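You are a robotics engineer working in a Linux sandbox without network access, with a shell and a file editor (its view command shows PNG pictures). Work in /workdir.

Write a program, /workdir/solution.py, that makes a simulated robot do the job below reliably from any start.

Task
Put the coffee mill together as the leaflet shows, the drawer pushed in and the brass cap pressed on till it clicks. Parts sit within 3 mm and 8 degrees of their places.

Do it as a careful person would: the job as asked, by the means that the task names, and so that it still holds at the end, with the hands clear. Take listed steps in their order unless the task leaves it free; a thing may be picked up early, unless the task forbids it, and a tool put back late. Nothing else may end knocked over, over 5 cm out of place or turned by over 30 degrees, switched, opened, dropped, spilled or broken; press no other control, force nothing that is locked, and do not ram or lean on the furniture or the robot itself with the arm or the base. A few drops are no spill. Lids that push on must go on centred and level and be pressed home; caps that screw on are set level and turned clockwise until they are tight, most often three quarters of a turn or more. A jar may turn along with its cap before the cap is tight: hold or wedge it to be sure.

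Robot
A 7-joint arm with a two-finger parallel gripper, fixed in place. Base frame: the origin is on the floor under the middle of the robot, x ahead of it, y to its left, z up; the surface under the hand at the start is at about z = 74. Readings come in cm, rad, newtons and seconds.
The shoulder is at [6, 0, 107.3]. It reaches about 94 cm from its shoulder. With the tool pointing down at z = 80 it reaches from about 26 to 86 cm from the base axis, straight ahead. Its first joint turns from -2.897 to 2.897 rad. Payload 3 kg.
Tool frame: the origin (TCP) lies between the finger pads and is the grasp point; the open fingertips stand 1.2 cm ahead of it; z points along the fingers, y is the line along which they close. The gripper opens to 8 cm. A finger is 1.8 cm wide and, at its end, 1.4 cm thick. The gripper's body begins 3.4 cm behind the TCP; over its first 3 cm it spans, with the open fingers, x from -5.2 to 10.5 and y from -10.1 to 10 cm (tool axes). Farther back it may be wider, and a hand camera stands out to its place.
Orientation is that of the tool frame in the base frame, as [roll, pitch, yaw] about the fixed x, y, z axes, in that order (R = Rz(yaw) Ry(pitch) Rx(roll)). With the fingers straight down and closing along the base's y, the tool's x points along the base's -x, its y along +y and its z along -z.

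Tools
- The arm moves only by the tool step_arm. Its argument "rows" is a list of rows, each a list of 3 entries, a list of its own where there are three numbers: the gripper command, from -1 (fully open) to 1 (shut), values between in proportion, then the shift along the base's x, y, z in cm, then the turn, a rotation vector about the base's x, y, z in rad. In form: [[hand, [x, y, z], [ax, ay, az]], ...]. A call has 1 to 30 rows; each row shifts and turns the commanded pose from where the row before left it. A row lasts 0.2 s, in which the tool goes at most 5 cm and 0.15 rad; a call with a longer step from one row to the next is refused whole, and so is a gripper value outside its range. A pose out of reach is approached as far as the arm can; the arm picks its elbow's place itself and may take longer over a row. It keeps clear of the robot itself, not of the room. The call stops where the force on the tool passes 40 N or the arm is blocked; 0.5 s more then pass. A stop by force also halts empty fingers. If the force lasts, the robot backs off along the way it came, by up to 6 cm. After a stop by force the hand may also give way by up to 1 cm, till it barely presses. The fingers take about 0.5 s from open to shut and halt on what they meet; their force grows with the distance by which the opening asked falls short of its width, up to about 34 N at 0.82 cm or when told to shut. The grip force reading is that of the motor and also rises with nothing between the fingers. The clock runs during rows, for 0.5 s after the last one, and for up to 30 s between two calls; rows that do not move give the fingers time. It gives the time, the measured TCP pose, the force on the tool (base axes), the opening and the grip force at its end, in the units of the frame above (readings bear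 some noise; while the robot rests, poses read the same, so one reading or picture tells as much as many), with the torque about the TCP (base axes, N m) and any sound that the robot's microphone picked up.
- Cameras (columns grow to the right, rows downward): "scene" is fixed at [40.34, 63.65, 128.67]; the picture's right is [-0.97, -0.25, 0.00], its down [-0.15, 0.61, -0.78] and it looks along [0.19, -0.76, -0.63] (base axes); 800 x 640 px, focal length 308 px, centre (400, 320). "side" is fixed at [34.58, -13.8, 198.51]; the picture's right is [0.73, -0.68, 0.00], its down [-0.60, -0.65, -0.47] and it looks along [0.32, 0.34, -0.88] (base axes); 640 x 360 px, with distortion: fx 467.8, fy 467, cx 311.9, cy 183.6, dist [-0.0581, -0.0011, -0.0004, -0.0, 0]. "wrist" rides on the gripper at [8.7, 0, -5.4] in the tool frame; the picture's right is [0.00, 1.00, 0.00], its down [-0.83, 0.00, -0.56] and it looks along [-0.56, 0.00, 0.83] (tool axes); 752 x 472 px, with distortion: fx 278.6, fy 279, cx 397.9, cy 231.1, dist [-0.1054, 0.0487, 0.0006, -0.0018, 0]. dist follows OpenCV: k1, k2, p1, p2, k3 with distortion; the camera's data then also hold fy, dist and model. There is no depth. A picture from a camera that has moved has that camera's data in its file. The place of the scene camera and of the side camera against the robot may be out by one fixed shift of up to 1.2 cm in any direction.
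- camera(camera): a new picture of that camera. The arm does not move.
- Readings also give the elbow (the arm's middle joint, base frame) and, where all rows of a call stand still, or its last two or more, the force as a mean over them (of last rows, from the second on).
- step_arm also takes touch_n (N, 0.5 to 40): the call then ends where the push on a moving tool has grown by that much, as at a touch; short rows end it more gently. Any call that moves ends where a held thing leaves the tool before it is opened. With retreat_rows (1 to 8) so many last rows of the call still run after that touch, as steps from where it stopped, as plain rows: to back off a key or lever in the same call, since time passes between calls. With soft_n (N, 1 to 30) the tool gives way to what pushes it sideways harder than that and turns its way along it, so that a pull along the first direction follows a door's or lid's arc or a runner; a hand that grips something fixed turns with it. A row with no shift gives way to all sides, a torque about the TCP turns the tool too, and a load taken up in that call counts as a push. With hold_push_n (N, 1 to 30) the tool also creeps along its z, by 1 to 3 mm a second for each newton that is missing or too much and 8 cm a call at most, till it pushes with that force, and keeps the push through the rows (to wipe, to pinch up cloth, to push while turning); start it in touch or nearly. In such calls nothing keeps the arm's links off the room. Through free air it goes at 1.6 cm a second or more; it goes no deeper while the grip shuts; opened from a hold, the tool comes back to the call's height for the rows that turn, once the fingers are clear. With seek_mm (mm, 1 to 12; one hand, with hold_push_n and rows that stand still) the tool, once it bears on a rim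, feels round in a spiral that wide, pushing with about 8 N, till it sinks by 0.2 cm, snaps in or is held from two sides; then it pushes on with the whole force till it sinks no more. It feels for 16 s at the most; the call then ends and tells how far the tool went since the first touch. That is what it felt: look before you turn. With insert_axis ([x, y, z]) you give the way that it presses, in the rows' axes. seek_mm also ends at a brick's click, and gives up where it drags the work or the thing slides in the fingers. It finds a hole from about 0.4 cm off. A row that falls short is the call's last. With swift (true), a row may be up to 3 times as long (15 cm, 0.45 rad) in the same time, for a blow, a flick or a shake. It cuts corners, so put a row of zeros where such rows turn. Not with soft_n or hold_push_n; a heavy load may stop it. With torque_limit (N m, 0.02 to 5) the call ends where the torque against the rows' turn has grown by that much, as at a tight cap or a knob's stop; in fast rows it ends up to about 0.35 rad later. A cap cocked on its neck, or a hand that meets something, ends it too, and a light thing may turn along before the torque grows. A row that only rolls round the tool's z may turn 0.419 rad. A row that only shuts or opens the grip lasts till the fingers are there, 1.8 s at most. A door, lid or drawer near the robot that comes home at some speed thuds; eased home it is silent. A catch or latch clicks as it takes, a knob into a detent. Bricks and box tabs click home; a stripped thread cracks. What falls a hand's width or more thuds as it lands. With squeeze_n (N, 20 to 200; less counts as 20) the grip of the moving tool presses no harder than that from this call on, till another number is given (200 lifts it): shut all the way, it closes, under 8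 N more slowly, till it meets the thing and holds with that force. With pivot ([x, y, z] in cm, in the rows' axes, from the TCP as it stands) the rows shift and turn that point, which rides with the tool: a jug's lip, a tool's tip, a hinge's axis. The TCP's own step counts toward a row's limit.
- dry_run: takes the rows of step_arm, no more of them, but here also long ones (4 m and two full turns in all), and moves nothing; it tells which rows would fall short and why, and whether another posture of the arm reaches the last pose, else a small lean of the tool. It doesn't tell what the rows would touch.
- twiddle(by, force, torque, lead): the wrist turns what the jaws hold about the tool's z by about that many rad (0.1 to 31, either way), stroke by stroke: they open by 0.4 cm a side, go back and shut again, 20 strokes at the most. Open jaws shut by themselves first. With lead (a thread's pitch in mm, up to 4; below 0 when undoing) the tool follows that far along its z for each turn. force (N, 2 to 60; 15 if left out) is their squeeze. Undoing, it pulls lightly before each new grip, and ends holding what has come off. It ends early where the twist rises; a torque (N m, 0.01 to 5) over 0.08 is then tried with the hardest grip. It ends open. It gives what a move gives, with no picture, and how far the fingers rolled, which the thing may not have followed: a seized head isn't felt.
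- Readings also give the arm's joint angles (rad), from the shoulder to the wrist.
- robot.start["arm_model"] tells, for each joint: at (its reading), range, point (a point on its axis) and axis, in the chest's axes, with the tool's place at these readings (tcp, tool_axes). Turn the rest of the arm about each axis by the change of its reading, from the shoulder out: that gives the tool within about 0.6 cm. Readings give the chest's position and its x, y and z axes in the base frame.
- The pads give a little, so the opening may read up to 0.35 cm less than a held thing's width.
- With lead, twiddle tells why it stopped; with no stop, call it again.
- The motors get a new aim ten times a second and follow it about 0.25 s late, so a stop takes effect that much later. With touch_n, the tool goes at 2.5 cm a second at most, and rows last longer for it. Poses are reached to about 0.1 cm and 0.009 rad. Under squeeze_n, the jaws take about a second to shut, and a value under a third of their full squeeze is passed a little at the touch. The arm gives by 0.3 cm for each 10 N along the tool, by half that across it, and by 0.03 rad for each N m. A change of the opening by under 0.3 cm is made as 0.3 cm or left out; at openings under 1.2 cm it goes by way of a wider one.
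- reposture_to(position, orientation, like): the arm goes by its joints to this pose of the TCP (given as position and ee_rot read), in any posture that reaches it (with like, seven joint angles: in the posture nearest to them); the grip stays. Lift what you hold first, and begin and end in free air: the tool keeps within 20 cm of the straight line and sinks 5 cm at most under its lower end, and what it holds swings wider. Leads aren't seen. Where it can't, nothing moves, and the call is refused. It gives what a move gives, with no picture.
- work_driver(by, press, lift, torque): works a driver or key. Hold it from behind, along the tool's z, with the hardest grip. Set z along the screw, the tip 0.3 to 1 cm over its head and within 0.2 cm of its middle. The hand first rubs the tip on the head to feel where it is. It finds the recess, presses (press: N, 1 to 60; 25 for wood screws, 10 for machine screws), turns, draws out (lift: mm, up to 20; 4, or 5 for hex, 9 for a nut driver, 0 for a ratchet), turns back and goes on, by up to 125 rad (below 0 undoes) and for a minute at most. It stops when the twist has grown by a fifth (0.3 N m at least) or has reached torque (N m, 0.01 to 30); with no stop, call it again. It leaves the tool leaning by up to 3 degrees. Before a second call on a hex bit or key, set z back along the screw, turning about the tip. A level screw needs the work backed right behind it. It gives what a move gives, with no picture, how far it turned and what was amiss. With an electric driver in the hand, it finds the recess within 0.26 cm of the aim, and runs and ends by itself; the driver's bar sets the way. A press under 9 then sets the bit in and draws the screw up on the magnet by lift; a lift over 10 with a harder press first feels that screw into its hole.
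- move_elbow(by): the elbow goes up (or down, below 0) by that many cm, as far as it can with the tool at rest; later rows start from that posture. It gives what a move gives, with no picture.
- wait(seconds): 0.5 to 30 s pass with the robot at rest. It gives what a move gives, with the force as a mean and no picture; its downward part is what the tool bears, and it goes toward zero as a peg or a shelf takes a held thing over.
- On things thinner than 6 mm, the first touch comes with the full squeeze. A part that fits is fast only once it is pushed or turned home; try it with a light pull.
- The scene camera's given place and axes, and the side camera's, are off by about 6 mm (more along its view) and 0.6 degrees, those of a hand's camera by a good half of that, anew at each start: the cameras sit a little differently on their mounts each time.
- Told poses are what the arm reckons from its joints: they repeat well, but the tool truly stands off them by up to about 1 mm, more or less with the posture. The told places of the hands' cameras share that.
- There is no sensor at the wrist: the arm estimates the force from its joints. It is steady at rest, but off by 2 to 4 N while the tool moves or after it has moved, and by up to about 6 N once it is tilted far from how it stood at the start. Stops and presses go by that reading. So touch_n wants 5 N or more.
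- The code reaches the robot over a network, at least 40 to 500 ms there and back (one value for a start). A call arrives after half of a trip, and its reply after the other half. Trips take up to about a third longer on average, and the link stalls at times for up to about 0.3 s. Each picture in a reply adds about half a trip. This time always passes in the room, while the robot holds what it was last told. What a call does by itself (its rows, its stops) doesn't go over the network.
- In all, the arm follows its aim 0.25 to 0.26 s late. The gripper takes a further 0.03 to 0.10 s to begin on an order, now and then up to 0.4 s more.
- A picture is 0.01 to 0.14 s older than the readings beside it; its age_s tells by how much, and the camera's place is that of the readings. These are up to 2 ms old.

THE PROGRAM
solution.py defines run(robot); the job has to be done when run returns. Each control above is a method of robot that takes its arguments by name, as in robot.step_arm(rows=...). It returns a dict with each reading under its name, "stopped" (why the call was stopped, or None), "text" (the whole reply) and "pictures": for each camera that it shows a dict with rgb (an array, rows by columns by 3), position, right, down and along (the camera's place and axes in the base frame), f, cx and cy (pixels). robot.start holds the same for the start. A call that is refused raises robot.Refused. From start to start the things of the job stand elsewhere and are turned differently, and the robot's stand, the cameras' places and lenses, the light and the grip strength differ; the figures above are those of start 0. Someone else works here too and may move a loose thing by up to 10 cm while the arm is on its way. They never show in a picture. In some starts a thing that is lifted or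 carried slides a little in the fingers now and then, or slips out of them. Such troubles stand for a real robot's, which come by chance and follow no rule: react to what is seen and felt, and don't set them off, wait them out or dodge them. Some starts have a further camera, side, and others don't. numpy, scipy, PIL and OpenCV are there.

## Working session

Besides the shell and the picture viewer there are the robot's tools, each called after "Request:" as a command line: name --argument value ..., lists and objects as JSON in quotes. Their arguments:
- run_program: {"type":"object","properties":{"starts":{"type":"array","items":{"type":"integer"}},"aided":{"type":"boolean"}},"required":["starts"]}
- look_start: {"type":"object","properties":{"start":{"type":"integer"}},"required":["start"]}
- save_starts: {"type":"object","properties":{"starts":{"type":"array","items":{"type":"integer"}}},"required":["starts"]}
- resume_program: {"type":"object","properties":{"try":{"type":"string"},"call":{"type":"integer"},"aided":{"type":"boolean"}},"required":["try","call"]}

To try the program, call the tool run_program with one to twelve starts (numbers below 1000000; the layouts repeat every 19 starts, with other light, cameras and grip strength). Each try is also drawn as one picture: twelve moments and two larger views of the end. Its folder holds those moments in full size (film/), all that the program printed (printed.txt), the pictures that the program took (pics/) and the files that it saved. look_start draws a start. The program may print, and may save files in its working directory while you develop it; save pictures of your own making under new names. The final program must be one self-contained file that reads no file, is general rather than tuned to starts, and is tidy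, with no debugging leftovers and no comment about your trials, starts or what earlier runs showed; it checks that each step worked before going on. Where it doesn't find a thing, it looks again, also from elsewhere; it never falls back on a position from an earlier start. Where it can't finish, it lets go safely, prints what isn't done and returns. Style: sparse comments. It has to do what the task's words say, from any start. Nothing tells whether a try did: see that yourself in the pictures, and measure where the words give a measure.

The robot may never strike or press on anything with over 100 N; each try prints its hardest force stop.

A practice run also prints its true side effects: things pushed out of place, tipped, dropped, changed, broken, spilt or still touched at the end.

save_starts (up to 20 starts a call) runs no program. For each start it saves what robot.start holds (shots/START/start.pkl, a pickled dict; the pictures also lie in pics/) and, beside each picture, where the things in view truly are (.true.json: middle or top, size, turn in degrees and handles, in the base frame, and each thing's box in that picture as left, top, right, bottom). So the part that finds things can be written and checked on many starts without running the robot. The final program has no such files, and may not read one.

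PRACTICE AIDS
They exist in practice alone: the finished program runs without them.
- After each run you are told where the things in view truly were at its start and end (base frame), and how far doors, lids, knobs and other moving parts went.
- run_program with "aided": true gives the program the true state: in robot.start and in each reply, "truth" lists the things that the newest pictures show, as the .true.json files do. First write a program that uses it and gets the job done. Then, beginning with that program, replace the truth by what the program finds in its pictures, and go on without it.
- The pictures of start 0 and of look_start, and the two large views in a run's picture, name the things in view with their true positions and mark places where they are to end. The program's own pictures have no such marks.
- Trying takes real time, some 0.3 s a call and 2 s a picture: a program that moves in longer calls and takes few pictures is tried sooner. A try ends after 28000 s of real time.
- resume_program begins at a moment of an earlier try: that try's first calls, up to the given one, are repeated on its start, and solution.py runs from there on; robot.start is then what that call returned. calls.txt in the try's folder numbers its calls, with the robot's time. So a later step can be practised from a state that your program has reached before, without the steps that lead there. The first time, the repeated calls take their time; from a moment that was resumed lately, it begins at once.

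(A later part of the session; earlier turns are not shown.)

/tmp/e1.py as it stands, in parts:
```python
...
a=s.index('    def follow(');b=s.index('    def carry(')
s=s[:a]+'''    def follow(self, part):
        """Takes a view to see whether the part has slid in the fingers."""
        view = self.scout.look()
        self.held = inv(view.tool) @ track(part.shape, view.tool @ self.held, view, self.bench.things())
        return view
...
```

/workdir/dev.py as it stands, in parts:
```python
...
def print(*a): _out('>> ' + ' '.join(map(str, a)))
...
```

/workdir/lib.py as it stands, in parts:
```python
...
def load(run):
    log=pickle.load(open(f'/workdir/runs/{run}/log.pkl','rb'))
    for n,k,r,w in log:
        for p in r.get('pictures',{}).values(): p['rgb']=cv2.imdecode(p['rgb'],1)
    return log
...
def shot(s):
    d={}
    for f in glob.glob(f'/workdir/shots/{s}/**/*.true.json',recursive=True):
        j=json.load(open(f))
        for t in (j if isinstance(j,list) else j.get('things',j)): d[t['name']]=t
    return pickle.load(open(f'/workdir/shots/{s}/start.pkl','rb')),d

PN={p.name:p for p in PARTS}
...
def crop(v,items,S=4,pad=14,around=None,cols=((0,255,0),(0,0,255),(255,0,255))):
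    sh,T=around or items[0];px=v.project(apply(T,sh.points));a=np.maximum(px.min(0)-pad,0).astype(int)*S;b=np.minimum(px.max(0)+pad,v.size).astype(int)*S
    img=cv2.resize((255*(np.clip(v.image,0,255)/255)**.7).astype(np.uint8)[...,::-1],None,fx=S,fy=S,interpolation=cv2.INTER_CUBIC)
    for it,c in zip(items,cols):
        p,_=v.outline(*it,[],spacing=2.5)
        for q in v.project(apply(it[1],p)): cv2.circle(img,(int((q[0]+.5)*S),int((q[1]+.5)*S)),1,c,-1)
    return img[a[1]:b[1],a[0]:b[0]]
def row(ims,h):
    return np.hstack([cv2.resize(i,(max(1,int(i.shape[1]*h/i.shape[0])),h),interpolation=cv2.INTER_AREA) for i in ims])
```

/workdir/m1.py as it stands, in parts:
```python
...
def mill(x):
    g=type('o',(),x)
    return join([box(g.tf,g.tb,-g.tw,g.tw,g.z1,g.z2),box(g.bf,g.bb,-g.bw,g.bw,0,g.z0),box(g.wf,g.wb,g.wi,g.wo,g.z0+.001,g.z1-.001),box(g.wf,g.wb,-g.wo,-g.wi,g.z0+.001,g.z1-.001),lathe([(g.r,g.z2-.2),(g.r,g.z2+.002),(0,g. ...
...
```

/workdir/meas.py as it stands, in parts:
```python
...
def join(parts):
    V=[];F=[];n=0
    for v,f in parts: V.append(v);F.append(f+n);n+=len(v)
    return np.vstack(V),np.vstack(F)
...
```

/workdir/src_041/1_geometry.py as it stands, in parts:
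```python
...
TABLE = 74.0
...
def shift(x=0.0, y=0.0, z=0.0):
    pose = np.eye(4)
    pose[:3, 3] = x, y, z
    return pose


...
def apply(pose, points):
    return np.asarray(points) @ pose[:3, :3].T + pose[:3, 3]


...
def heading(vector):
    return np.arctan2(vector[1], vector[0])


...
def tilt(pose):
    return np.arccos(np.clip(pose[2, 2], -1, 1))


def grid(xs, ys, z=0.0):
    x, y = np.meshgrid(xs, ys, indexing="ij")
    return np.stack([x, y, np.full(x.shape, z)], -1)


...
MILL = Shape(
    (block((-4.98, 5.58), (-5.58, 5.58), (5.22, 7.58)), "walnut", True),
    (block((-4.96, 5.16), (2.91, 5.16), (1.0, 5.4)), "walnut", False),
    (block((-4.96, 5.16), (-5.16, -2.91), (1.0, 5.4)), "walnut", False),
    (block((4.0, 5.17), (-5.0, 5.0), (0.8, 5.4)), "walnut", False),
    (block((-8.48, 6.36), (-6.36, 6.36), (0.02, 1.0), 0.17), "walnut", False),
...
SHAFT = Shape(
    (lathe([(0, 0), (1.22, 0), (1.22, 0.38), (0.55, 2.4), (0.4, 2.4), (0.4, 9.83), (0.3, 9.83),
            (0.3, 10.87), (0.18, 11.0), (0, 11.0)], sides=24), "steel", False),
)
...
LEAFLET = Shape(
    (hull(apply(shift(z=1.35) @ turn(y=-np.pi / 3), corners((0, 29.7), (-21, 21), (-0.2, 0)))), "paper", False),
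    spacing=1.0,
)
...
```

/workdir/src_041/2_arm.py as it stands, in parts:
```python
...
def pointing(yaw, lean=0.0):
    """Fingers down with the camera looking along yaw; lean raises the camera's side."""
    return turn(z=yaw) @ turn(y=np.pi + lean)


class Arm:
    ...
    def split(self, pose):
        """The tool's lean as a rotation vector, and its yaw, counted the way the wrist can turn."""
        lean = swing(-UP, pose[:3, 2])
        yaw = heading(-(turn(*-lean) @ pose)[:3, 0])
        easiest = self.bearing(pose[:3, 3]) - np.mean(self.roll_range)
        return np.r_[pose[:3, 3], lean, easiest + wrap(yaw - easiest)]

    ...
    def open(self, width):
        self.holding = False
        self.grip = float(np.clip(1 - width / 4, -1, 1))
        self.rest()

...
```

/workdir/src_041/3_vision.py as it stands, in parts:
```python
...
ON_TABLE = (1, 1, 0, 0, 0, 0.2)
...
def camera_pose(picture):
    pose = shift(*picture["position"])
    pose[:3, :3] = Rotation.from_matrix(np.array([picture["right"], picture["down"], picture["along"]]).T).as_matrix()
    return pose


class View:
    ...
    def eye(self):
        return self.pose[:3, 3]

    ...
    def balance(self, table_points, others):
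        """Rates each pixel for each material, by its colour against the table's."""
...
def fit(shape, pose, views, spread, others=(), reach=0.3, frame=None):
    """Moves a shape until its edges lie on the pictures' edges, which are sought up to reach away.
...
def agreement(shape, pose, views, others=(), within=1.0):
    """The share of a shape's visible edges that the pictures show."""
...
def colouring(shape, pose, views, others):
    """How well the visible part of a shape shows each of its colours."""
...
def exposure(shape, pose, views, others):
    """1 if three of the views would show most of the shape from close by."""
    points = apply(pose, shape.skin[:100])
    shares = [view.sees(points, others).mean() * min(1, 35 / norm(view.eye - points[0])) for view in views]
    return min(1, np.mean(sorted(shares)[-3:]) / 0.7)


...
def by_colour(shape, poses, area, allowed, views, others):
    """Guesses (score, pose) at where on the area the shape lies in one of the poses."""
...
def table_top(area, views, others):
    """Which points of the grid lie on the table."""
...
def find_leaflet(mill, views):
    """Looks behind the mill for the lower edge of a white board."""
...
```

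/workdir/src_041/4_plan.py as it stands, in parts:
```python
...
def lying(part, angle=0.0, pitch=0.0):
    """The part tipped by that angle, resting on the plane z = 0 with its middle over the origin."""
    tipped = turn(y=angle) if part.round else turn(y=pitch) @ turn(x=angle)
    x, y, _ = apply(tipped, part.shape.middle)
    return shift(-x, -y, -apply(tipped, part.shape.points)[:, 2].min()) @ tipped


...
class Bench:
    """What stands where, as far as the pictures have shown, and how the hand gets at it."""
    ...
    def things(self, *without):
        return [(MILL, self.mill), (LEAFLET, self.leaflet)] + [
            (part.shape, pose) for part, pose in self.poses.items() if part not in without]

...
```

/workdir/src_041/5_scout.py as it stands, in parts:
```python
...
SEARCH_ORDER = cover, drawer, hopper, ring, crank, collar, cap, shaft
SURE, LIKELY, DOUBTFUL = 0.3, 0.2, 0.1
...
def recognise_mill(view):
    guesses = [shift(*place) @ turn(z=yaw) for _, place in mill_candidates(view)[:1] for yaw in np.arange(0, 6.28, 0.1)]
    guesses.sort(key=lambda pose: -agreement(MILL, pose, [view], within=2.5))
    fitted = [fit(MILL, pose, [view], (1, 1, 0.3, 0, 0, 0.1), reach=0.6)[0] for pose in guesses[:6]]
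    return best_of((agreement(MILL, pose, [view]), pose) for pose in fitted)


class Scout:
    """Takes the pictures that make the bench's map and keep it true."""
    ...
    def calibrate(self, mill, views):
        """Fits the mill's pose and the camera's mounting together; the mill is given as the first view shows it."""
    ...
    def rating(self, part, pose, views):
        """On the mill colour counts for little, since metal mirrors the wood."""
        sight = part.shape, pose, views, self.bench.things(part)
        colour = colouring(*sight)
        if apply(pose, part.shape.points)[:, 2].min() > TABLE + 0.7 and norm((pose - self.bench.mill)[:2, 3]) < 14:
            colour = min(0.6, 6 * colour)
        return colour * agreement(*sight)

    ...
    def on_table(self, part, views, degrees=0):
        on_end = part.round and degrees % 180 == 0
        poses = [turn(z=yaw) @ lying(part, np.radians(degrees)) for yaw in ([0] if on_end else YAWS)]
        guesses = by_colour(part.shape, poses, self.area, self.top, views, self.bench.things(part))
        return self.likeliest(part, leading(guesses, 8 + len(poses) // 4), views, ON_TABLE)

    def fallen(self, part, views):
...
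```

View /workdir/v/a.png

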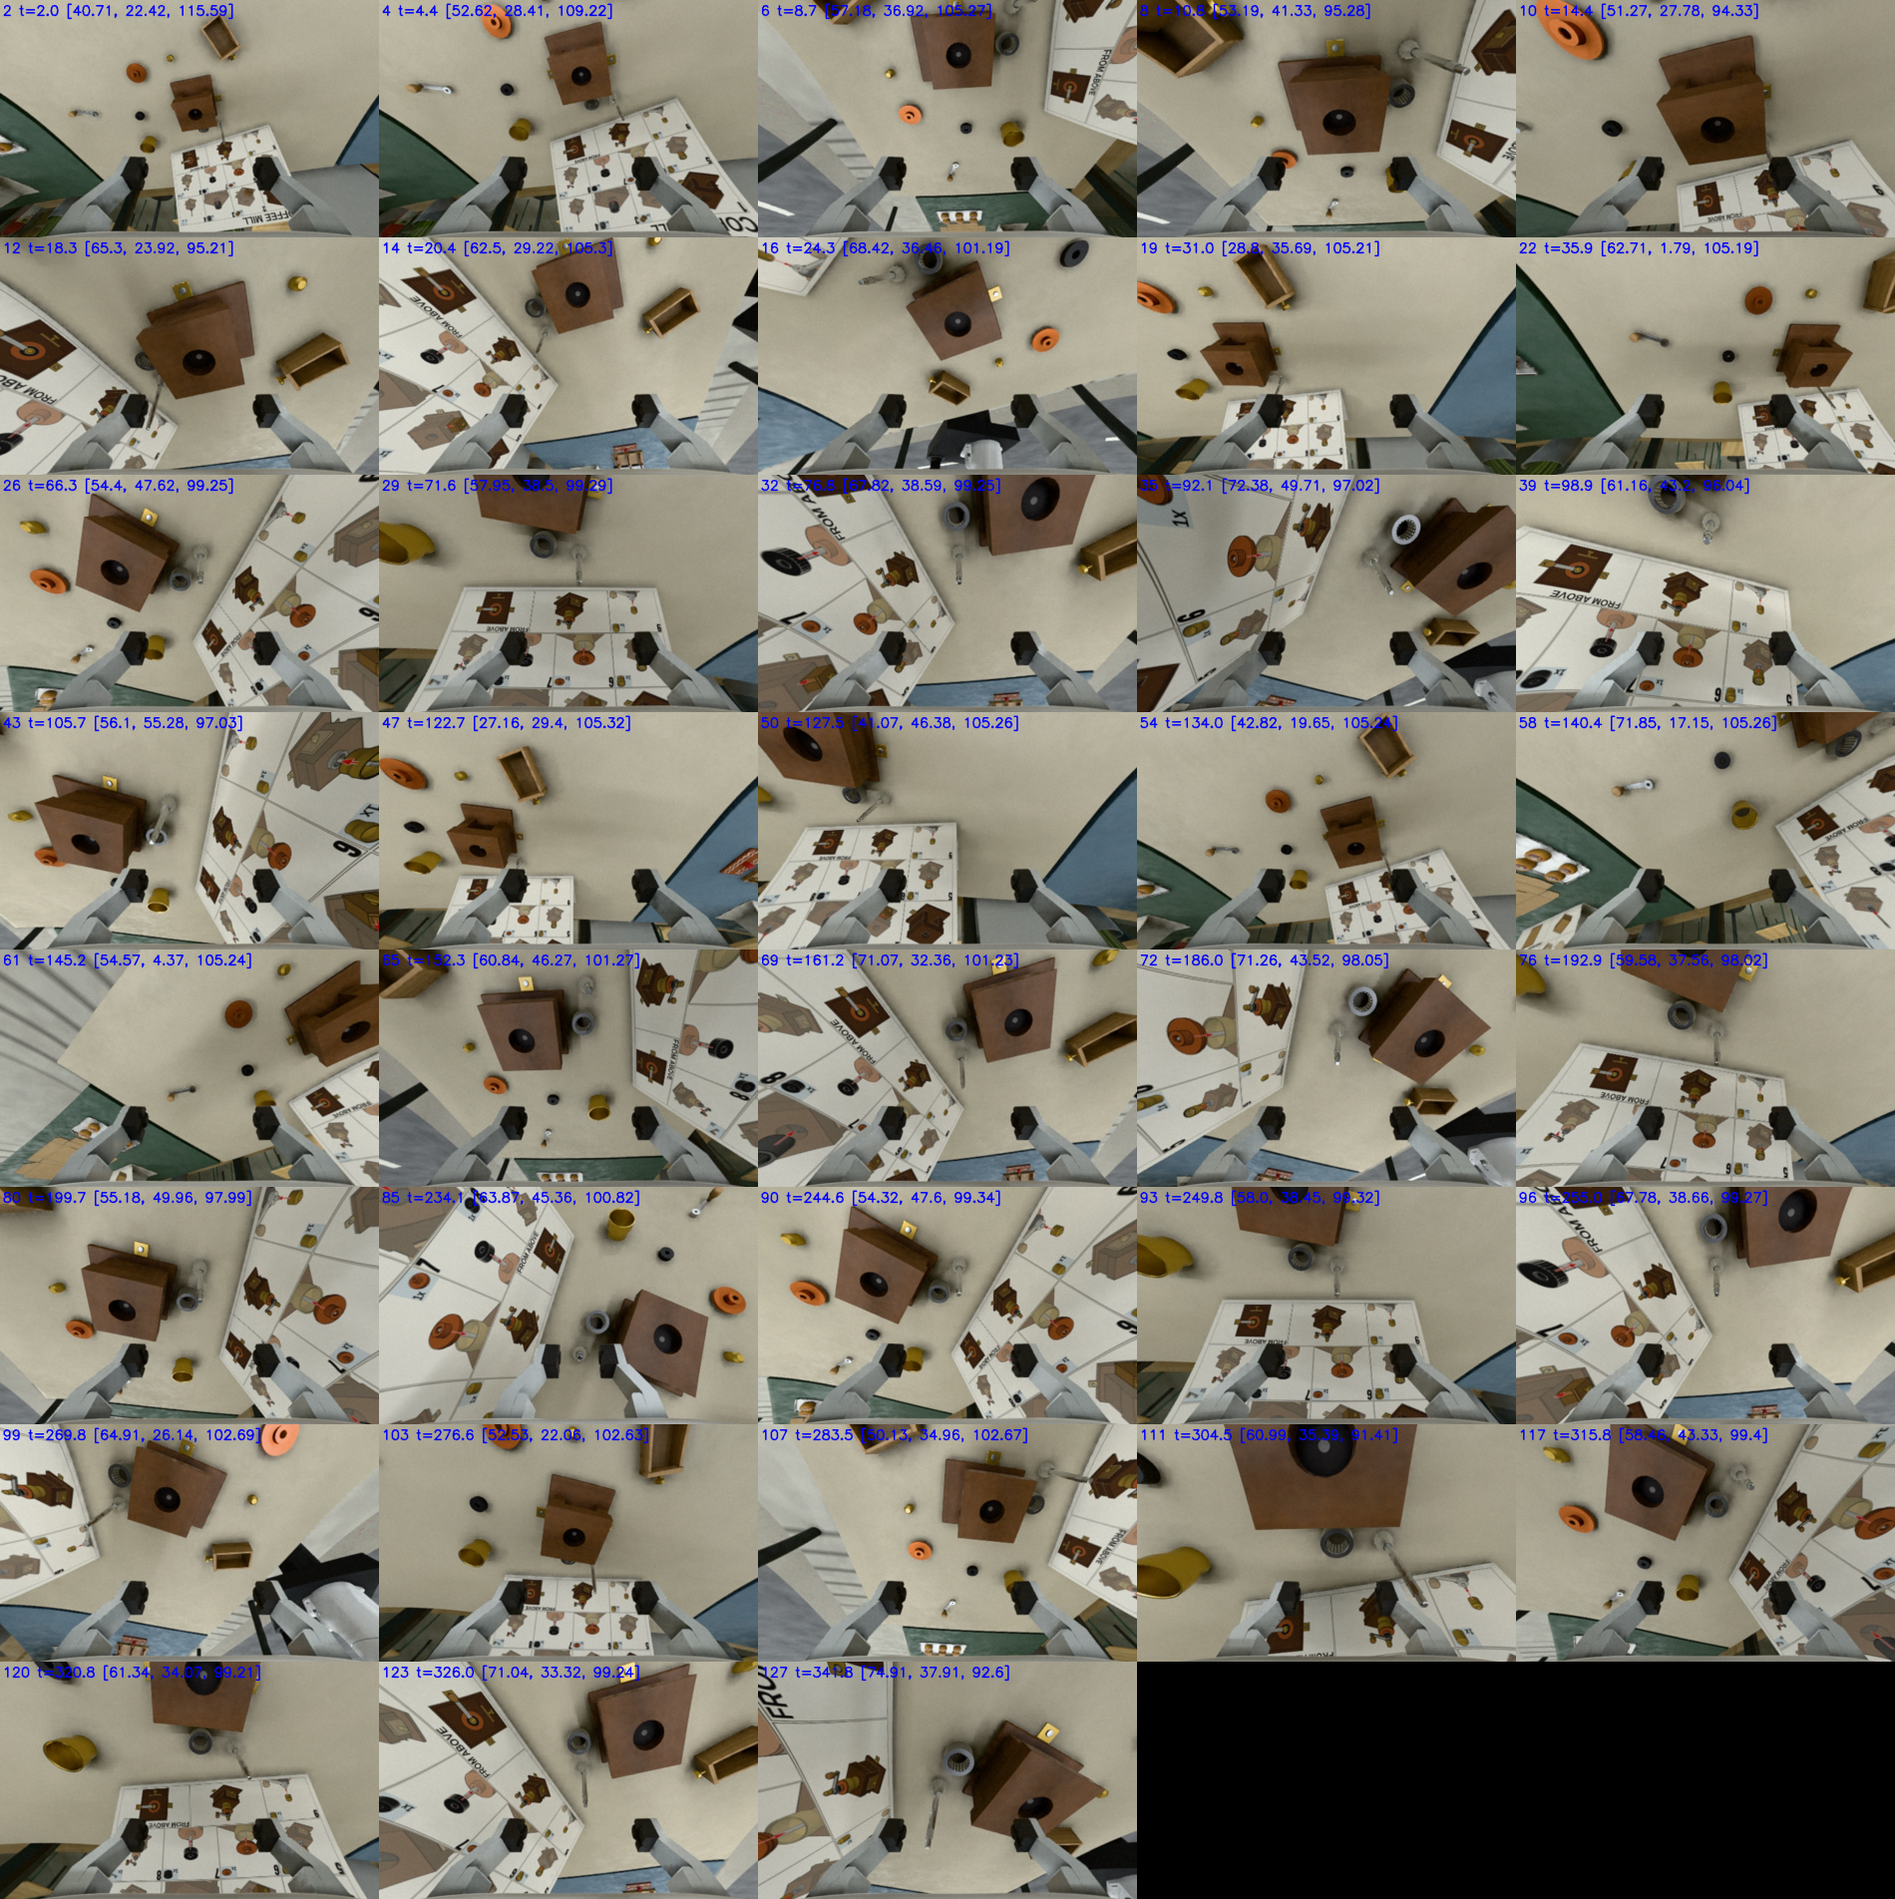

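```bash
cd /workdir && cat > off.py <<'E'
from lib import *
import time
def pics(run):
    d='runs/'+run;calls=[int(l.split()[0]) for l in open(d+'/calls.txt') if 'camera' in l]
    P=sorted(glob.glob(d+'/pics/*_wrist.png'));out={}
    for c,p in zip([0]+calls,P):
        j=json.load(open(p[:-3]+'json'));j['rgb']=cv2.imread(p)[...,::-1].copy();out[c]=j
    return out
class FakeArm: pass
def scout_of(run):
    """A Scout as after the survey, without the closer looks."""
    P=pics(run);C=camera_pose(P[0]);sc=Scout.__new__(Scout)
    # the start pose is fingers down; the camera's place in the tool is about (8.7, 0, -5.4)
    T=pointing(heading(C[:3,2]));T[:3,3]=C[:3,3]-T[:3,:3]@[8.7,0,-5.35];sc.to_tool=inv(C)@T;sc.mount=np.eye(4)
    view=lambda c,op=8.0:View(P[c],sc.mount,camera_pose(P[c])@sc.to_tool,op)
    ks=sorted(P)[2:11];V=[view(c) for c in ks]
    M=recognise_mill(V[0])[1];s,mill=sc.calibrate(shift(z=TABLE-M[2,3])@M,V)
    sc.area = apply(mill, grid(np.arange(-40, 30, 0.5), np.arange(-54, 54, 0.5)))
    sc.bare = apply(mill, grid(np.arange(-28, 15, 1.5), np.arange(-44, 44, 1.5)).reshape(-1, 3))
    for v in V: v.balance(sc.bare,[(MILL,mill)])
    leaflet=find_leaflet(mill,V)
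    x, y, _ = np.moveaxis(apply(inv(leaflet), sc.area), -1, 0)
    sc.top = table_top(sc.area, V, [(MILL, mill), (LEAFLET, leaflet)]) & ((x < 1) | (abs(y) > 24))
    sc.bench=Bench(None,mill,leaflet,sc.area[2::6, ::6][sc.top[2::6, ::6]])
    def look(c,op=8.0):
        v=view(c,op);v.balance(sc.bare,sc.bench.things());return v
    return sc,V,look,s
def show(sc,part,T,V):
    o=sc.bench.things(part)
    return '%s tilt %3.0f r%.2f a%.2f c%.2f x%.2f'%(apply(T,part.shape.middle).round(1),np.degrees(tilt(T)),sc.rating(part,T,V),agreement(part.shape,T,V,o),colouring(part.shape,T,V,o),exposure(part.shape,T,V,o)) if T is not None else 'none'
E
cat > t21.py <<'E'
from off import *
sc,V,look,s=scout_of('041_start2014');b=sc.bench;print(s,b.mill[:3,3],sc.mount[:3,3])
for part in SEARCH_ORDER:
    r,T=sc.on_table(part,V);print(part,'%.2f'%r,show(sc,part,T,V))
    if r>SURE: b.poses[part]=T
true=fit(SHAFT,shift(62.8,45.8,74),V,ON_TABLE,b.things(shaft),.3)[0];print('true',show(sc,shaft,true,V))
for cs in ((26,29,32),(35,39,43),(47,50,54,58,61,65,69),(72,76,80),(90,93,96),(99,103,107)):
    W=[look(c) for c in cs];print(cs,'true',show(sc,shaft,true,W))
    for n,(r,T) in (('up',sc.on_table(shaft,W)),('lying',sc.on_table(shaft,W,94.7)),('fallen',sc.fallen(shaft,W))): print('   ',n,'%.2f'%r,show(sc,shaft,T,W),flush=True)
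ims=[]
for c in (8,29,35,72):
    v=look(c);ims+=[crop(v,[],S=3,around=(SHAFT,true),pad=25)]
    v.image=np.dstack([v.likeness['steel']*255]*3);ims+=[crop(v,[(SHAFT,true)],S=3,pad=25)]
cv2.imwrite('v/a.png',row(ims,420))
E
python t21.py; grep -n "SHAFT" -B1 -A6 src/1_geometry.py
```

```text
0.858606101091071 [60.421 33.581 73.997] [ 0.048  0.082 -0.001]
cover 0.47 [61.4 13.3 75. ] tilt   0 r0.47 a0.78 c0.60 x1.00
drawer 0.64 [40.6 29.1 76.1] tilt   0 r0.64 a0.90 c0.71 x1.00
hopper 0.45 [85.6 27.3 76.3] tilt   0 r0.45 a0.76 c0.59 x1.00
ring burr 0.64 [66.7 40.8 75.3] tilt   0 r0.64 a0.84 c0.76 x1.00
crank 0.44 [85.8  1.8 75.5] tilt   0 r0.44 a0.84 c0.52 x1.00
collar 0.54 [75.8 19.5 74.6] tilt   0 r0.54 a0.90 c0.61 x1.00
cap 0.36 [52.2 19.8 74.9] tilt   0 r0.36 a0.93 c0.39 x1.00
burr shaft 0.22 [62.8 45.7 79.5] tilt   0 r0.22 a0.70 c0.32 x1.00
true [62.8 45.7 79.5] tilt   0 r0.23 a0.70 c0.33 x1.00
(26, 29, 32) true [62.8 45.7 79.5] tilt   0 r0.16 a0.73 c0.22 x1.00
    up 0.08 [66.7 52.7 79.5] tilt   0 r0.10 a0.27 c0.36 x0.87
    lying 0.11 [88.3 28.7 74.8] tilt  95 r0.24 a0.47 c0.50 x0.47
    fallen 0.24 [63.9 51.4 78.7] tilt 149 r0.23 a0.44 c0.52 x1.00
(35, 39, 43) true [62.8 45.7 79.5] tilt   0 r0.19 a0.70 c0.27 x1.00
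    up 0.05 [27.1 24.1 79.5] tilt   0 r0.19 a0.31 c0.61 x0.29
    lying 0.09 [28.4 20.6 74.8] tilt  95 r0.28 a0.33 c0.83 x0.31
    fallen 0.23 [49.9 32.3 79.1] tilt 135 r0.24 a0.41 c0.21 x0.93
(47, 50, 54, 58, 61, 65, 69) true [62.8 45.7 79.5] tilt   0 r0.24 a0.77 c0.31 x1.00
    up 0.24 [62.8 45.7 79.5] tilt   0 r0.24 a0.77 c0.31 x1.00
    lying 0.11 [89.2 29.9 74.8] tilt  95 r0.13 a0.34 c0.37 x0.83
    fallen 0.37 [62.8 45.7 80.8] tilt 179 r0.36 a0.60 c0.31 x1.00
(72, 76, 80) true [62.8 45.7 79.5] tilt   0 r0.17 a0.68 c0.25 x1.00
    up 0.05 [29.7 22.6 79.5] tilt   0 r0.17 a0.25 c0.68 x0.29
    lying 0.05 [26.8 22.3 74.8] tilt  95 r0.16 a0.22 c0.71 x0.30
    fallen 0.20 [60.5 37.1 88.5] tilt 103 r0.19 a0.32 c0.16 x1.00
(90, 93, 96) true [62.8 45.7 79.5] tilt   0 r0.16 a0.72 c0.22 x1.00
    up 0.11 [67.1 51.9 79.5] tilt   0 r0.11 a0.32 c0.34 x0.99
    lying 0.14 [89.  28.4 74.8] tilt  95 r0.29 a0.57 c0.52 x0.46
    fallen 0.17 [56.9 29.5 85.4] tilt  58 r0.28 a0.47 c0.11 x0.62
(99, 103, 107) true [62.8 45.7 79.5] tilt   0 r0.31 a0.80 c0.40 x1.00
    up 0.16 [62.9 44.8 79.5] tilt   0 r0.16 a0.44 c0.37 x1.00
    lying 0.15 [64.9 53.3 74.8] tilt  95 r0.26 a0.48 c0.55 x0.57
    fallen 0.36 [68.  49.1 77.2] tilt 120 r0.37 a0.54 c0.69 x1.00
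203-)
204:SHAFT = Shape(
205-    (lathe([(0, 0), (1.22, 0), (1.22, 0.38), (0.55, 2.4), (0.4, 2.4), (0.4, 9.83), (0.3, 9.83),
206-            (0.3, 10.87), (0.18, 11.0), (0, 11.0)], sides=24), "steel", False),
207-)
208-HOPPER = Shape(
209-    (lathe([(2.06, 0), (2.47, 0), (2.47, 1.85), (2.79, 2.8), (2.96, 4.62), (2.75, 4.62), (2.06, 1.9),
210-            (2.06, 0)]), "brass", False),
```

View /workdir/v/a.png

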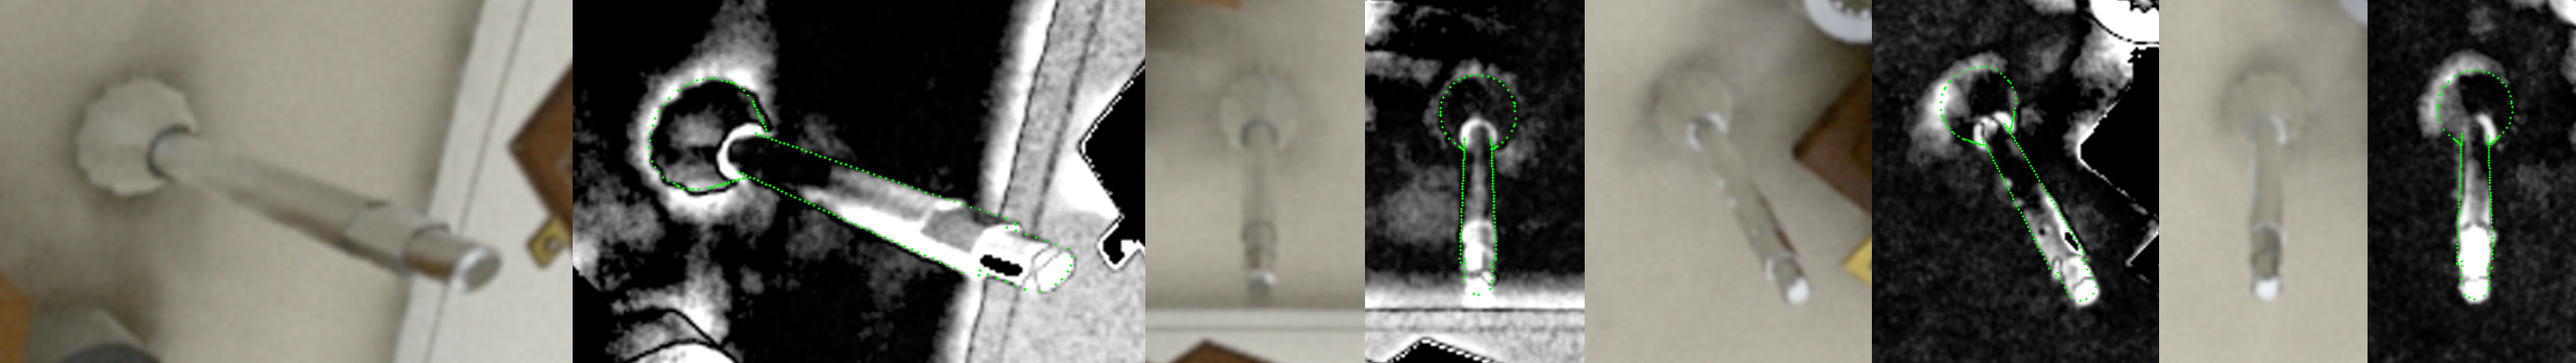

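```bash
cd /workdir && cat mkfind.py tfind.py; ls v/ | head -30; ls v/find* 2>/dev/null | wc -l; ls -d runs/* | sed 's/_start.*//' | uniq -c | tr '\n' ' '; for r in 030 032 028 029 026 024; do ls runs/${r}_*/pics 2>/dev/null | wc -l; done
```

```text
"""collect the view sets of every find into v/finds/"""
from lib import *
os.makedirs('v/finds',exist_ok=True)
TN={next(p.name for p in PARTS if p.shape is s):n for n,s in SH.items()}
for pat in sys.argv[1:]:
  for d in sorted(glob.glob(f'runs/{pat}*')):
    run=d[5:];log=pickle.load(open(d+'/log.pkl','rb'));i=-1;pics=[];last=None;sets=[];survey=[];tt=None
    for n,k,r,w in log:
        if n=='note':
            if k[0] in('on_table','on_mill','anywhere','search') and pics: sets.append((i,k[1],k[2],pics));pics=[]
            continue
        i+=1
        if 'position' in r: last=r
        if 'wrist' in r.get('pictures',{}):
            p=r['pictures']['wrist'];T=shift(*last['position']);T[:3,:3]=Rotation.from_euler('xyz',last['ee_rot']).as_matrix()
            if tt is None: tt=inv(camera_pose(p))@T
            e=(p,camera_pose(p)@tt,last['opening'],r.get('truth'))
            if 'look_from<find' in w: pics.append(e)
            elif 'survey' in w: survey.append(e)
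    for j,(i,part,st,pics) in enumerate(sets):
        tr=[t for e in pics for t in e[3] or [] if t['name']==TN[part]]
        pickle.dump((part,st,[e[:3] for e in pics],tr),open(f'v/finds/{run}_{i:04d}.pkl','wb'))
    print(run,len(sets))
from lib import *
import time
def case(f):
    part,st,pics,tr=pickle.load(open(f,'rb'));M=st['mill']
    sc=Scout.__new__(Scout);sc.area=apply(M,grid(np.arange(-40,30,.5),np.arange(-54,54,.5)));sc.bare=apply(M,grid(np.arange(-28,15,1.5),np.arange(-44,44,1.5)).reshape(-1,3))
    x,y,_=np.moveaxis(apply(inv(st['leaflet']),sc.area),-1,0);sc.top=((x<1)|(abs(y)>24))&(apply(inv(M),sc.area)[...,0]>-26)
    b=sc.bench=Bench(None,M,st['leaflet'],sc.area[2::6,::6][sc.top[2::6,::6]]);b.poses={PN[k]:T for k,T in st['poses'].items()};b.fitted=[PN[k] for k in st['fitted']]
    V=[]
    for p,tool,op in pics:
        v=View(dict(p,rgb=cv2.imdecode(p['rgb'],1)),st['mount'],tool,op);v.balance(sc.bare,b.things());V.append(v)
    return sc,PN[part],V,tr
def err(part,T,tr):
    if T is None: return '-'
    if not tr: return '?/%3d'%np.degrees(tilt(T))
    return '%4.1f/%3d'%(norm(apply(T,part.shape.middle)-tr[-1]['centre']),np.degrees(tilt(T)))
if __name__=='__main__':
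  for pat in sys.argv[1:]:
    for f in sorted(glob.glob(f'v/finds/{pat}*')):
        sc,part,V,tr=case(f);t=time.time();R=[sc.on_table(part,V,d) for d in RESTS.get(part,[0])];a,A=best_of(R);t1=time.time();b,B=sc.fallen(part,V);o=sc.bench.things(part)
        print(f[8:-4],part.name[:6],len(V),len(tr),'true z%.1f t%s'%(tr[-1]['centre'][2]-74,tr[-1].get('tilt',0)) if tr else '','| rest',*['%.2f'%r[0] for r in R],err(part,A,tr),'| fallen %.2f'%b,err(part,B,tr),'agr %.2f'%(agreement(part.shape,B,V,o) if B is not None else 0),'%.0f+%.0fs'%(t1-t,time.time()-t1),flush=True)
a.png
b.png
c.png
cand
f1.pkl
f2.pkl
f9
finds
fol
h1
h2
lay0.pkl
lay1.pkl
lay10.pkl
lay11.pkl
lay12.pkl
lay13.pkl
lay14.pkl
lay15.pkl
lay16.pkl
lay17.pkl
lay18.pkl
lay2.pkl
lay3.pkl
lay4.pkl
lay5.pkl
lay6.pkl
lay7.pkl
lay8.pkl
lay9.pkl
356
      1 runs/002       1 runs/003       1 runs/004       1 runs/005       1 runs/006       1 runs/007      10 runs/008       9 runs/009       1 runs/012       1 runs/013       1 runs/014       1 runs/015       1 runs/016       4 runs/017       6 runs/018       2 runs/019      12 runs/020       1 runs/021       4 runs/023       6 runs/024       8 runs/025       8 runs/026       6 runs/027       3 runs/028       6 runs/029      10 runs/030       2 runs/031      10 runs/032      10 runs/033       1 runs/034       1 runs/035       1 runs/036       1 runs/037       1 runs/038       1 runs/039       6 runs/040      10 runs/041 2753
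1855
0
0
0
0
```

```bash
cd /workdir && cat > t22.py <<'E'
from off import *
os.makedirs('v/sv',exist_ok=True)
runs=[d.split('/')[1] for p in sys.argv[2:] for d in sorted(glob.glob(f'runs/{p}*'))]
for run in runs[int(sys.argv[1])::2]:
    s=int(run.split('start')[1]);tr=shot(s%19)[1]
    sc,V,look,score=scout_of(run);b=sc.bench;out=[]
    for part in SEARCH_ORDER:
        r,T=sc.on_table(part,V);n=next(n for n in SH if SH[n] is part.shape)
        e=norm((apply(T,part.shape.middle)-tr[n]['centre'])[:2]) if n in tr and T is not None else -1
        if part is shaft or r<.36 or e>.5: out.append('%s %.2f e%.1f %s'%(part.name.split()[-1],r,e,show(sc,part,T,V).split(' r')[-1][5:]))
        if r>SURE or 0<e<.5: b.poses[part]=T
    pickle.dump((sc.mount,b.mill,b.leaflet,sc.top,{p.name:T for p,T in b.poses.items()}),open(f'v/sv/{run}.pkl','wb'))
    print(s,'%.2f'%score,' | '.join(out[::-1]),flush=True)
E
export OMP_NUM_THREADS=1 OPENBLAS_NUM_THREADS=1; (timeout 1500 python t22.py 0 041 033 030 032 > /tmp/a0.txt 2>&1 &  timeout 1500 python t22.py 1 041 033 030 032 > /tmp/a1.txt 2>&1; wait); cat /tmp/a0.txt /tmp/a1.txt | sort
```

```text
1000 0.88 shaft 0.49 e0.1 a0.88 c0.56 x1.00
1001 0.83 shaft 0.51 e0.1 a0.86 c0.59 x1.00 | cap 0.29 e0.0 a0.89 c0.33 x1.00
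1002 0.83 shaft 0.58 e0.1 a0.88 c0.66 x1.00 | cap 0.33 e0.1 a0.83 c0.40 x1.00
1003 0.83 shaft 0.50 e0.0 a0.88 c0.57 x1.00
1003 0.84 shaft 0.49 e0.0 a0.86 c0.58 x1.00
1004 0.84 shaft 0.46 e0.0 a0.83 c0.56 x1.00 | cap 0.31 e0.0 a0.90 c0.34 x1.00
1005 0.88 shaft 0.54 e0.1 a0.85 c0.64 x1.00
1006 0.84 shaft 0.46 e0.1 a0.81 c0.57 x1.00 | cap 0.33 e0.1 a0.90 c0.36 x1.00
1007 0.86 shaft 0.38 e0.1 a0.78 c0.48 x1.00
1008 0.86 shaft 0.42 e0.1 a0.83 c0.51 x1.00
1009 0.85 shaft 0.59 e0.1 a0.91 c0.64 x1.00
1010 0.86 shaft 0.44 e0.1 a0.80 c0.55 x1.00
1011 0.83 shaft 0.51 e0.1 a0.88 c0.58 x1.00 | cap 0.31 e0.1 a0.90 c0.35 x1.00 | crank 0.34 e0.0 a0.78 c0.43 x1.00
1012 0.83 shaft 0.61 e0.0 a0.91 c0.67 x1.00
1013 0.87 shaft 0.46 e0.0 a0.85 c0.54 x1.00 | collar 0.31 e0.0 a0.92 c0.34 x1.00
1014 0.87 shaft 0.44 e0.1 a0.79 c0.55 x1.00 | collar 0.32 e0.1 a0.87 c0.37 x1.00
1015 0.83 shaft 0.41 e0.1 a0.79 c0.52 x1.00
1016 0.87 shaft 0.56 e0.1 a0.89 c0.63 x1.00 | cap 0.20 e0.9 a0.46 c0.45 x0.96
1017 0.91 shaft 0.47 e0.0 a0.83 c0.57 x1.00
1018 0.74 shaft 0.40 e0.1 a0.71 c0.56 x1.00 | cap 0.36 e0.1 a0.83 c0.43 x1.00
2000 0.87 shaft 0.52 e0.0 a0.88 c0.59 x1.00 | cap 0.34 e0.1 a0.93 c0.37 x1.00
2001 0.88 shaft 0.49 e0.0 a0.87 c0.57 x1.00
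2002 0.88 shaft 0.48 e0.0 a0.85 c0.56 x1.00 | cap 0.32 e0.1 a0.89 c0.36 x1.00 | collar 0.34 e0.1 a0.91 c0.38 x1.00
2003 0.86 shaft 0.46 e0.0 a0.83 c0.56 x1.00
2004 0.85 shaft 0.54 e0.0 a0.85 c0.63 x1.00 | cap 0.35 e0.1 a0.86 c0.41 x1.00
2005 0.87 shaft 0.47 e0.1 a0.81 c0.58 x1.00
2006 0.83 shaft 0.52 e0.1 a0.85 c0.61 x1.00 | cap 0.33 e0.1 a0.91 c0.36 x1.00
2007 0.83 shaft 0.45 e0.0 a0.84 c0.54 x1.00 | cap 0.35 e0.1 a0.92 c0.38 x1.00
2008 0.87 shaft 0.43 e0.0 a0.81 c0.53 x1.00 | cap 0.28 e0.0 a0.86 c0.33 x1.00
2009 0.85 shaft 0.55 e0.0 a0.87 c0.64 x1.00 | cap 0.35 e0.1 a0.92 c0.38 x1.00
2010 0.85 shaft 0.54 e0.1 a0.87 c0.62 x1.00
2011 0.88 shaft 0.48 e0.0 a0.85 c0.56 x1.00 | cap 0.34 e0.0 a0.90 c0.37 x1.00
2012 0.86 shaft 0.59 e0.1 a0.90 c0.66 x1.00 | burr 0.17 e33.9 a0.26 c0.72 x0.91
2013 0.87 shaft 0.51 e0.0 a0.87 c0.58 x1.00
2014 0.86 shaft 0.22 e0.0 a0.70 c0.32 x1.00 | cap 0.36 e0.0 a0.93 c0.39 x1.00
2015 0.82 shaft 0.39 e0.1 a0.79 c0.49 x1.00
2016 0.85 shaft 0.57 e0.0 a0.90 c0.64 x1.00 | cap 0.36 e0.0 a0.90 c0.40 x1.00
2017 0.82 shaft 0.45 e0.1 a0.80 c0.57 x1.00 | cap 0.33 e0.0 a0.82 c0.41 x1.00
2018 0.86 shaft 0.52 e0.1 a0.87 c0.60 x1.00
2026 0.84 shaft 0.50 e0.0 a0.87 c0.57 x1.00 | cap 0.36 e0.1 a0.92 c0.39 x1.00 | hopper 0.36 e0.0 a0.65 c0.55 x1.00
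```

```bash
cd /workdir && ls v/finds | sed 's/_.*//' | uniq -c | tr '\n' ' '; python mkfind.py 040 032 | tr '\n' ' '; cat > t23.py <<'E'
from off import *
sc,V,look,s=scout_of('041_start2014');b=sc.bench
b.poses={PN[k]:T for k,T in pickle.load(open('v/sv/041_start2014.pkl','rb'))[4].items()}
P=pics('041_start2014');print(sorted(P))
st=dict(mill=b.mill,leaflet=b.leaflet,mount=sc.mount,poses={p.name:T for p,T in b.poses.items()},fitted=[])
for cs in ((26,29,32),(35,39,43),(47,50,54,58,61,65,69),(72,76,80),(90,93,96),(99,103,107),(117,120,123),(127,131,135)):
    ps=[(dict(P[c],rgb=cv2.imencode('.png',P[c]['rgb'])[1]),camera_pose(P[c])@sc.to_tool,8.0) for c in cs]
    pickle.dump(('burr shaft',st,ps,[dict(centre=[62.8,45.8,79.5],foot_top_z=[74,85])]),open(f'v/finds/041_start2014_{cs[-1]:04d}.pkl','wb'))
    W=[look(c) for c in cs]
    print(cs,[(round(float(s),2),T[:2,3].round(0).tolist()) for s,T in by_colour(SHAFT,[lying(shaft)],sc.area,sc.top,W,b.things(shaft))])
E
python t23.py; python - <<'E'
import glob,pickle,collections
print(collections.Counter(pickle.load(open(f,'rb'))[0] for f in glob.glob('/workdir/v/finds/*')))
E
sed -n '/^class Shape/,/^MILL/p' src/1_geometry.py
```

```text
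     36 023      20 024      28 025     188 026      82 027       2 030 040_start1011 24 040_start1013 42 040_start1015 26 040_start1016 22 040_start1018 26 040_start2007 28 032_start1003 4 032_start1010 2 032_start1011 4 032_start1012 6 032_start1013 0 032_start1014 14 032_start1015 16 032_start1016 4 032_start1017 2 032_start1018 0 [0, 2, 4, 6, 8, 10, 12, 14, 16, 19, 22, 26, 29, 32, 35, 39, 43, 47, 50, 54, 58, 61, 65, 69, 72, 76, 80, 85, 90, 93, 96, 99, 103, 107, 111, 117, 120, 123, 127, 131, 135, 139, 147, 150, 153, 156, 160, 164, 168, 174, 177, 180, 183, 187, 191, 195, 197, 205, 213, 215, 221, 228, 230, 241, 244, 247, 250, 254, 258, 262, 264, 274, 280, 293, 297, 300, 302, 311, 316, 321, 325, 330, 333, 336, 339, 343, 347, 351, 354, 358, 362, 365, 369, 373, 376, 380, 384]
(26, 29, 32) [(0.38, [85.0, 31.0]), (0.31, [61.0, 19.0]), (0.26, [47.0, 32.0]), (0.25, [66.0, 52.0]), (0.22, [64.0, 54.0]), (0.22, [60.0, 22.0]), (0.21, [88.0, 30.0]), (0.2, [83.0, 32.0])]
(35, 39, 43) [(0.61, [29.0, 23.0]), (0.52, [43.0, 33.0]), (0.52, [26.0, 24.0]), (0.49, [31.0, 26.0]), (0.48, [29.0, 25.0]), (0.47, [32.0, 18.0]), (0.41, [81.0, 25.0]), (0.39, [31.0, 19.0])]
(47, 50, 54, 58, 61, 65, 69) [(0.31, [63.0, 46.0]), (0.29, [84.0, 31.0]), (0.19, [87.0, 30.0]), (0.17, [60.0, 16.0]), (0.17, [75.0, 21.0]), (0.14, [82.0, 30.0]), (0.14, [61.0, 48.0]), (0.11, [82.0, 32.0])]
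(72, 76, 80) [(0.59, [29.0, 22.0]), (0.51, [31.0, 24.0]), (0.45, [31.0, 19.0]), (0.38, [33.0, 26.0]), (0.37, [27.0, 23.0]), (0.32, [29.0, 25.0]), (0.32, [85.0, 31.0]), (0.32, [34.0, 20.0])]
(90, 93, 96) [(0.37, [86.0, 30.0]), (0.3, [61.0, 20.0]), (0.25, [61.0, 18.0]), (0.25, [47.0, 32.0]), (0.25, [67.0, 52.0]), (0.22, [83.0, 32.0]), (0.19, [45.0, 35.0]), (0.17, [66.0, 49.0])]
(99, 103, 107) [(0.32, [84.0, 31.0]), (0.29, [63.0, 55.0]), (0.29, [65.0, 54.0]), (0.26, [60.0, 17.0]), (0.26, [70.0, 50.0]), (0.26, [67.0, 50.0]), (0.25, [74.0, 47.0]), (0.23, [63.0, 45.0])]
(117, 120, 123) [(0.45, [48.0, 32.0]), (0.36, [85.0, 31.0]), (0.33, [45.0, 33.0]), (0.28, [65.0, 53.0]), (0.22, [76.0, 21.0]), (0.21, [67.0, 38.0]), (0.21, [62.0, 53.0]), (0.2, [83.0, 31.0])]
(127, 131, 135) [(0.55, [31.0, 19.0]), (0.5, [43.0, 25.0]), (0.49, [33.0, 21.0]), (0.44, [45.0, 25.0]), (0.37, [63.0, 46.0]), (0.33, [85.0, 31.0]), (0.32, [73.0, 23.0]), (0.26, [59.0, 49.0])]
Counter({'burr shaft': 96, 'crank': 88, 'ring burr': 84, 'cover': 72, 'drawer': 72, 'cap': 70, 'hopper': 70, 'collar': 32})
class Shape:
    """A triangle mesh made of pieces: (mesh, material, whether its creases show)."""

    def __init__(self, *pieces, spacing=0.35):
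        points, faces, materials, sharp = np.zeros((0, 3)), [], [], []
        for (vertices, triangles), material, creased in pieces:
            vertices, same = np.unique(vertices.round(5) + 0.0, axis=0, return_inverse=True)
            faces.append(same.ravel()[triangles] + len(points))
            points = np.vstack([points, vertices])
            materials += [material] * len(triangles)
            sharp += [creased] * len(triangles)
        faces = np.vstack(faces)
        a, b, c = points[faces].swapaxes(0, 1)
        normals = np.cross(b - a, c - a)
        area = norm(normals, axis=1) / 2
        real = area > 1e-9
        faces, area = faces[real], area[real]
        self.points, self.triangles, self.normals = points, points[faces], unit(normals[real])
        self.middle = (points.min(0) + points.max(0)) / 2
        self.radius = norm(points - self.middle, axis=1).max()

        sides = {}
        for index, face in enumerate(faces):
            for pair in itertools.combinations(sorted(face), 2):
                sides.setdefault(pair, []).append(index)
        self.edges = points[np.array(list(sides))]
        self.sides = np.array([(both[0], both[-1]) for both in sides.values()])
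        bent = self.normals[self.sides].prod(1).sum(1) < 0.85
        self.creases = bent & np.array(sharp)[real][self.sides[:, 0]]

        chance = np.random.default_rng(0)
        picked = chance.choice(len(faces), max(300, int(area.sum() / spacing**2)), p=area / area.sum())
        weights = chance.dirichlet(np.ones(3), len(picked))
        self.skin = (self.triangles[picked] * weights[..., None]).sum(1)
        self.skin_normals = self.normals[picked]
        self.skin_materials = np.array(materials)[real][picked]
        self.cloud = np.vstack([self.skin, points, self._along(self.edges[bent], spacing)[0]])

    @staticmethod
    def _along(edges, step):
        vectors = edges[:, 1] - edges[:, 0]
        ends = np.cumsum(norm(vectors, axis=1))
        at = np.arange(step / 2, ends[-1], step)
        which = np.searchsorted(ends, at)
        tangents = unit(vectors[which])
        return edges[which, 1] - tangents * (ends[which] - at)[:, None], tangents

    def _facing(self, eye):
        return ((eye - self.triangles[:, 0]) * self.normals).sum(1) > 0

    def hides(self, eye, points):
        rays = points - eye
        near = norm(np.cross(unit(rays), self.middle - eye), axis=1) < self.radius
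        if near.any():
            a, b, c = (self.triangles[self._facing(eye)] - eye).swapaxes(0, 1)
            u, v, w = (rays[near] @ np.cross(p, q).T for p, q in ((a, b), (b, c), (c, a)))
            before = (a * np.cross(b, c)).sum(1) > 0.998 * (u + v + w)
            near[near] = ((u <= 0) & (v <= 0) & (w <= 0) & before).any(1)
        return near

    def outline(self, eye, step):
        """Points and tangents on the silhouettes and creases seen from eye."""
        first, second = self._facing(eye)[self.sides].T
        points, tangents = self._along(self.edges[(first != second) | (self.creases & first)], step)
        seen = ~self.hides(eye, points)
        return points[seen], tangents[seen]


def bore(radius, top, pose=np.eye(4), sides=40):
    """The mouth of a hole, as a disc just proud of the face that it is in."""
    return lathe([(radius, top - 0.15), (radius, top + 0.002), (0, top + 0.002)], pose, sides), "", True


UNDER = turn(x=np.pi)
MILL = Shape(
```

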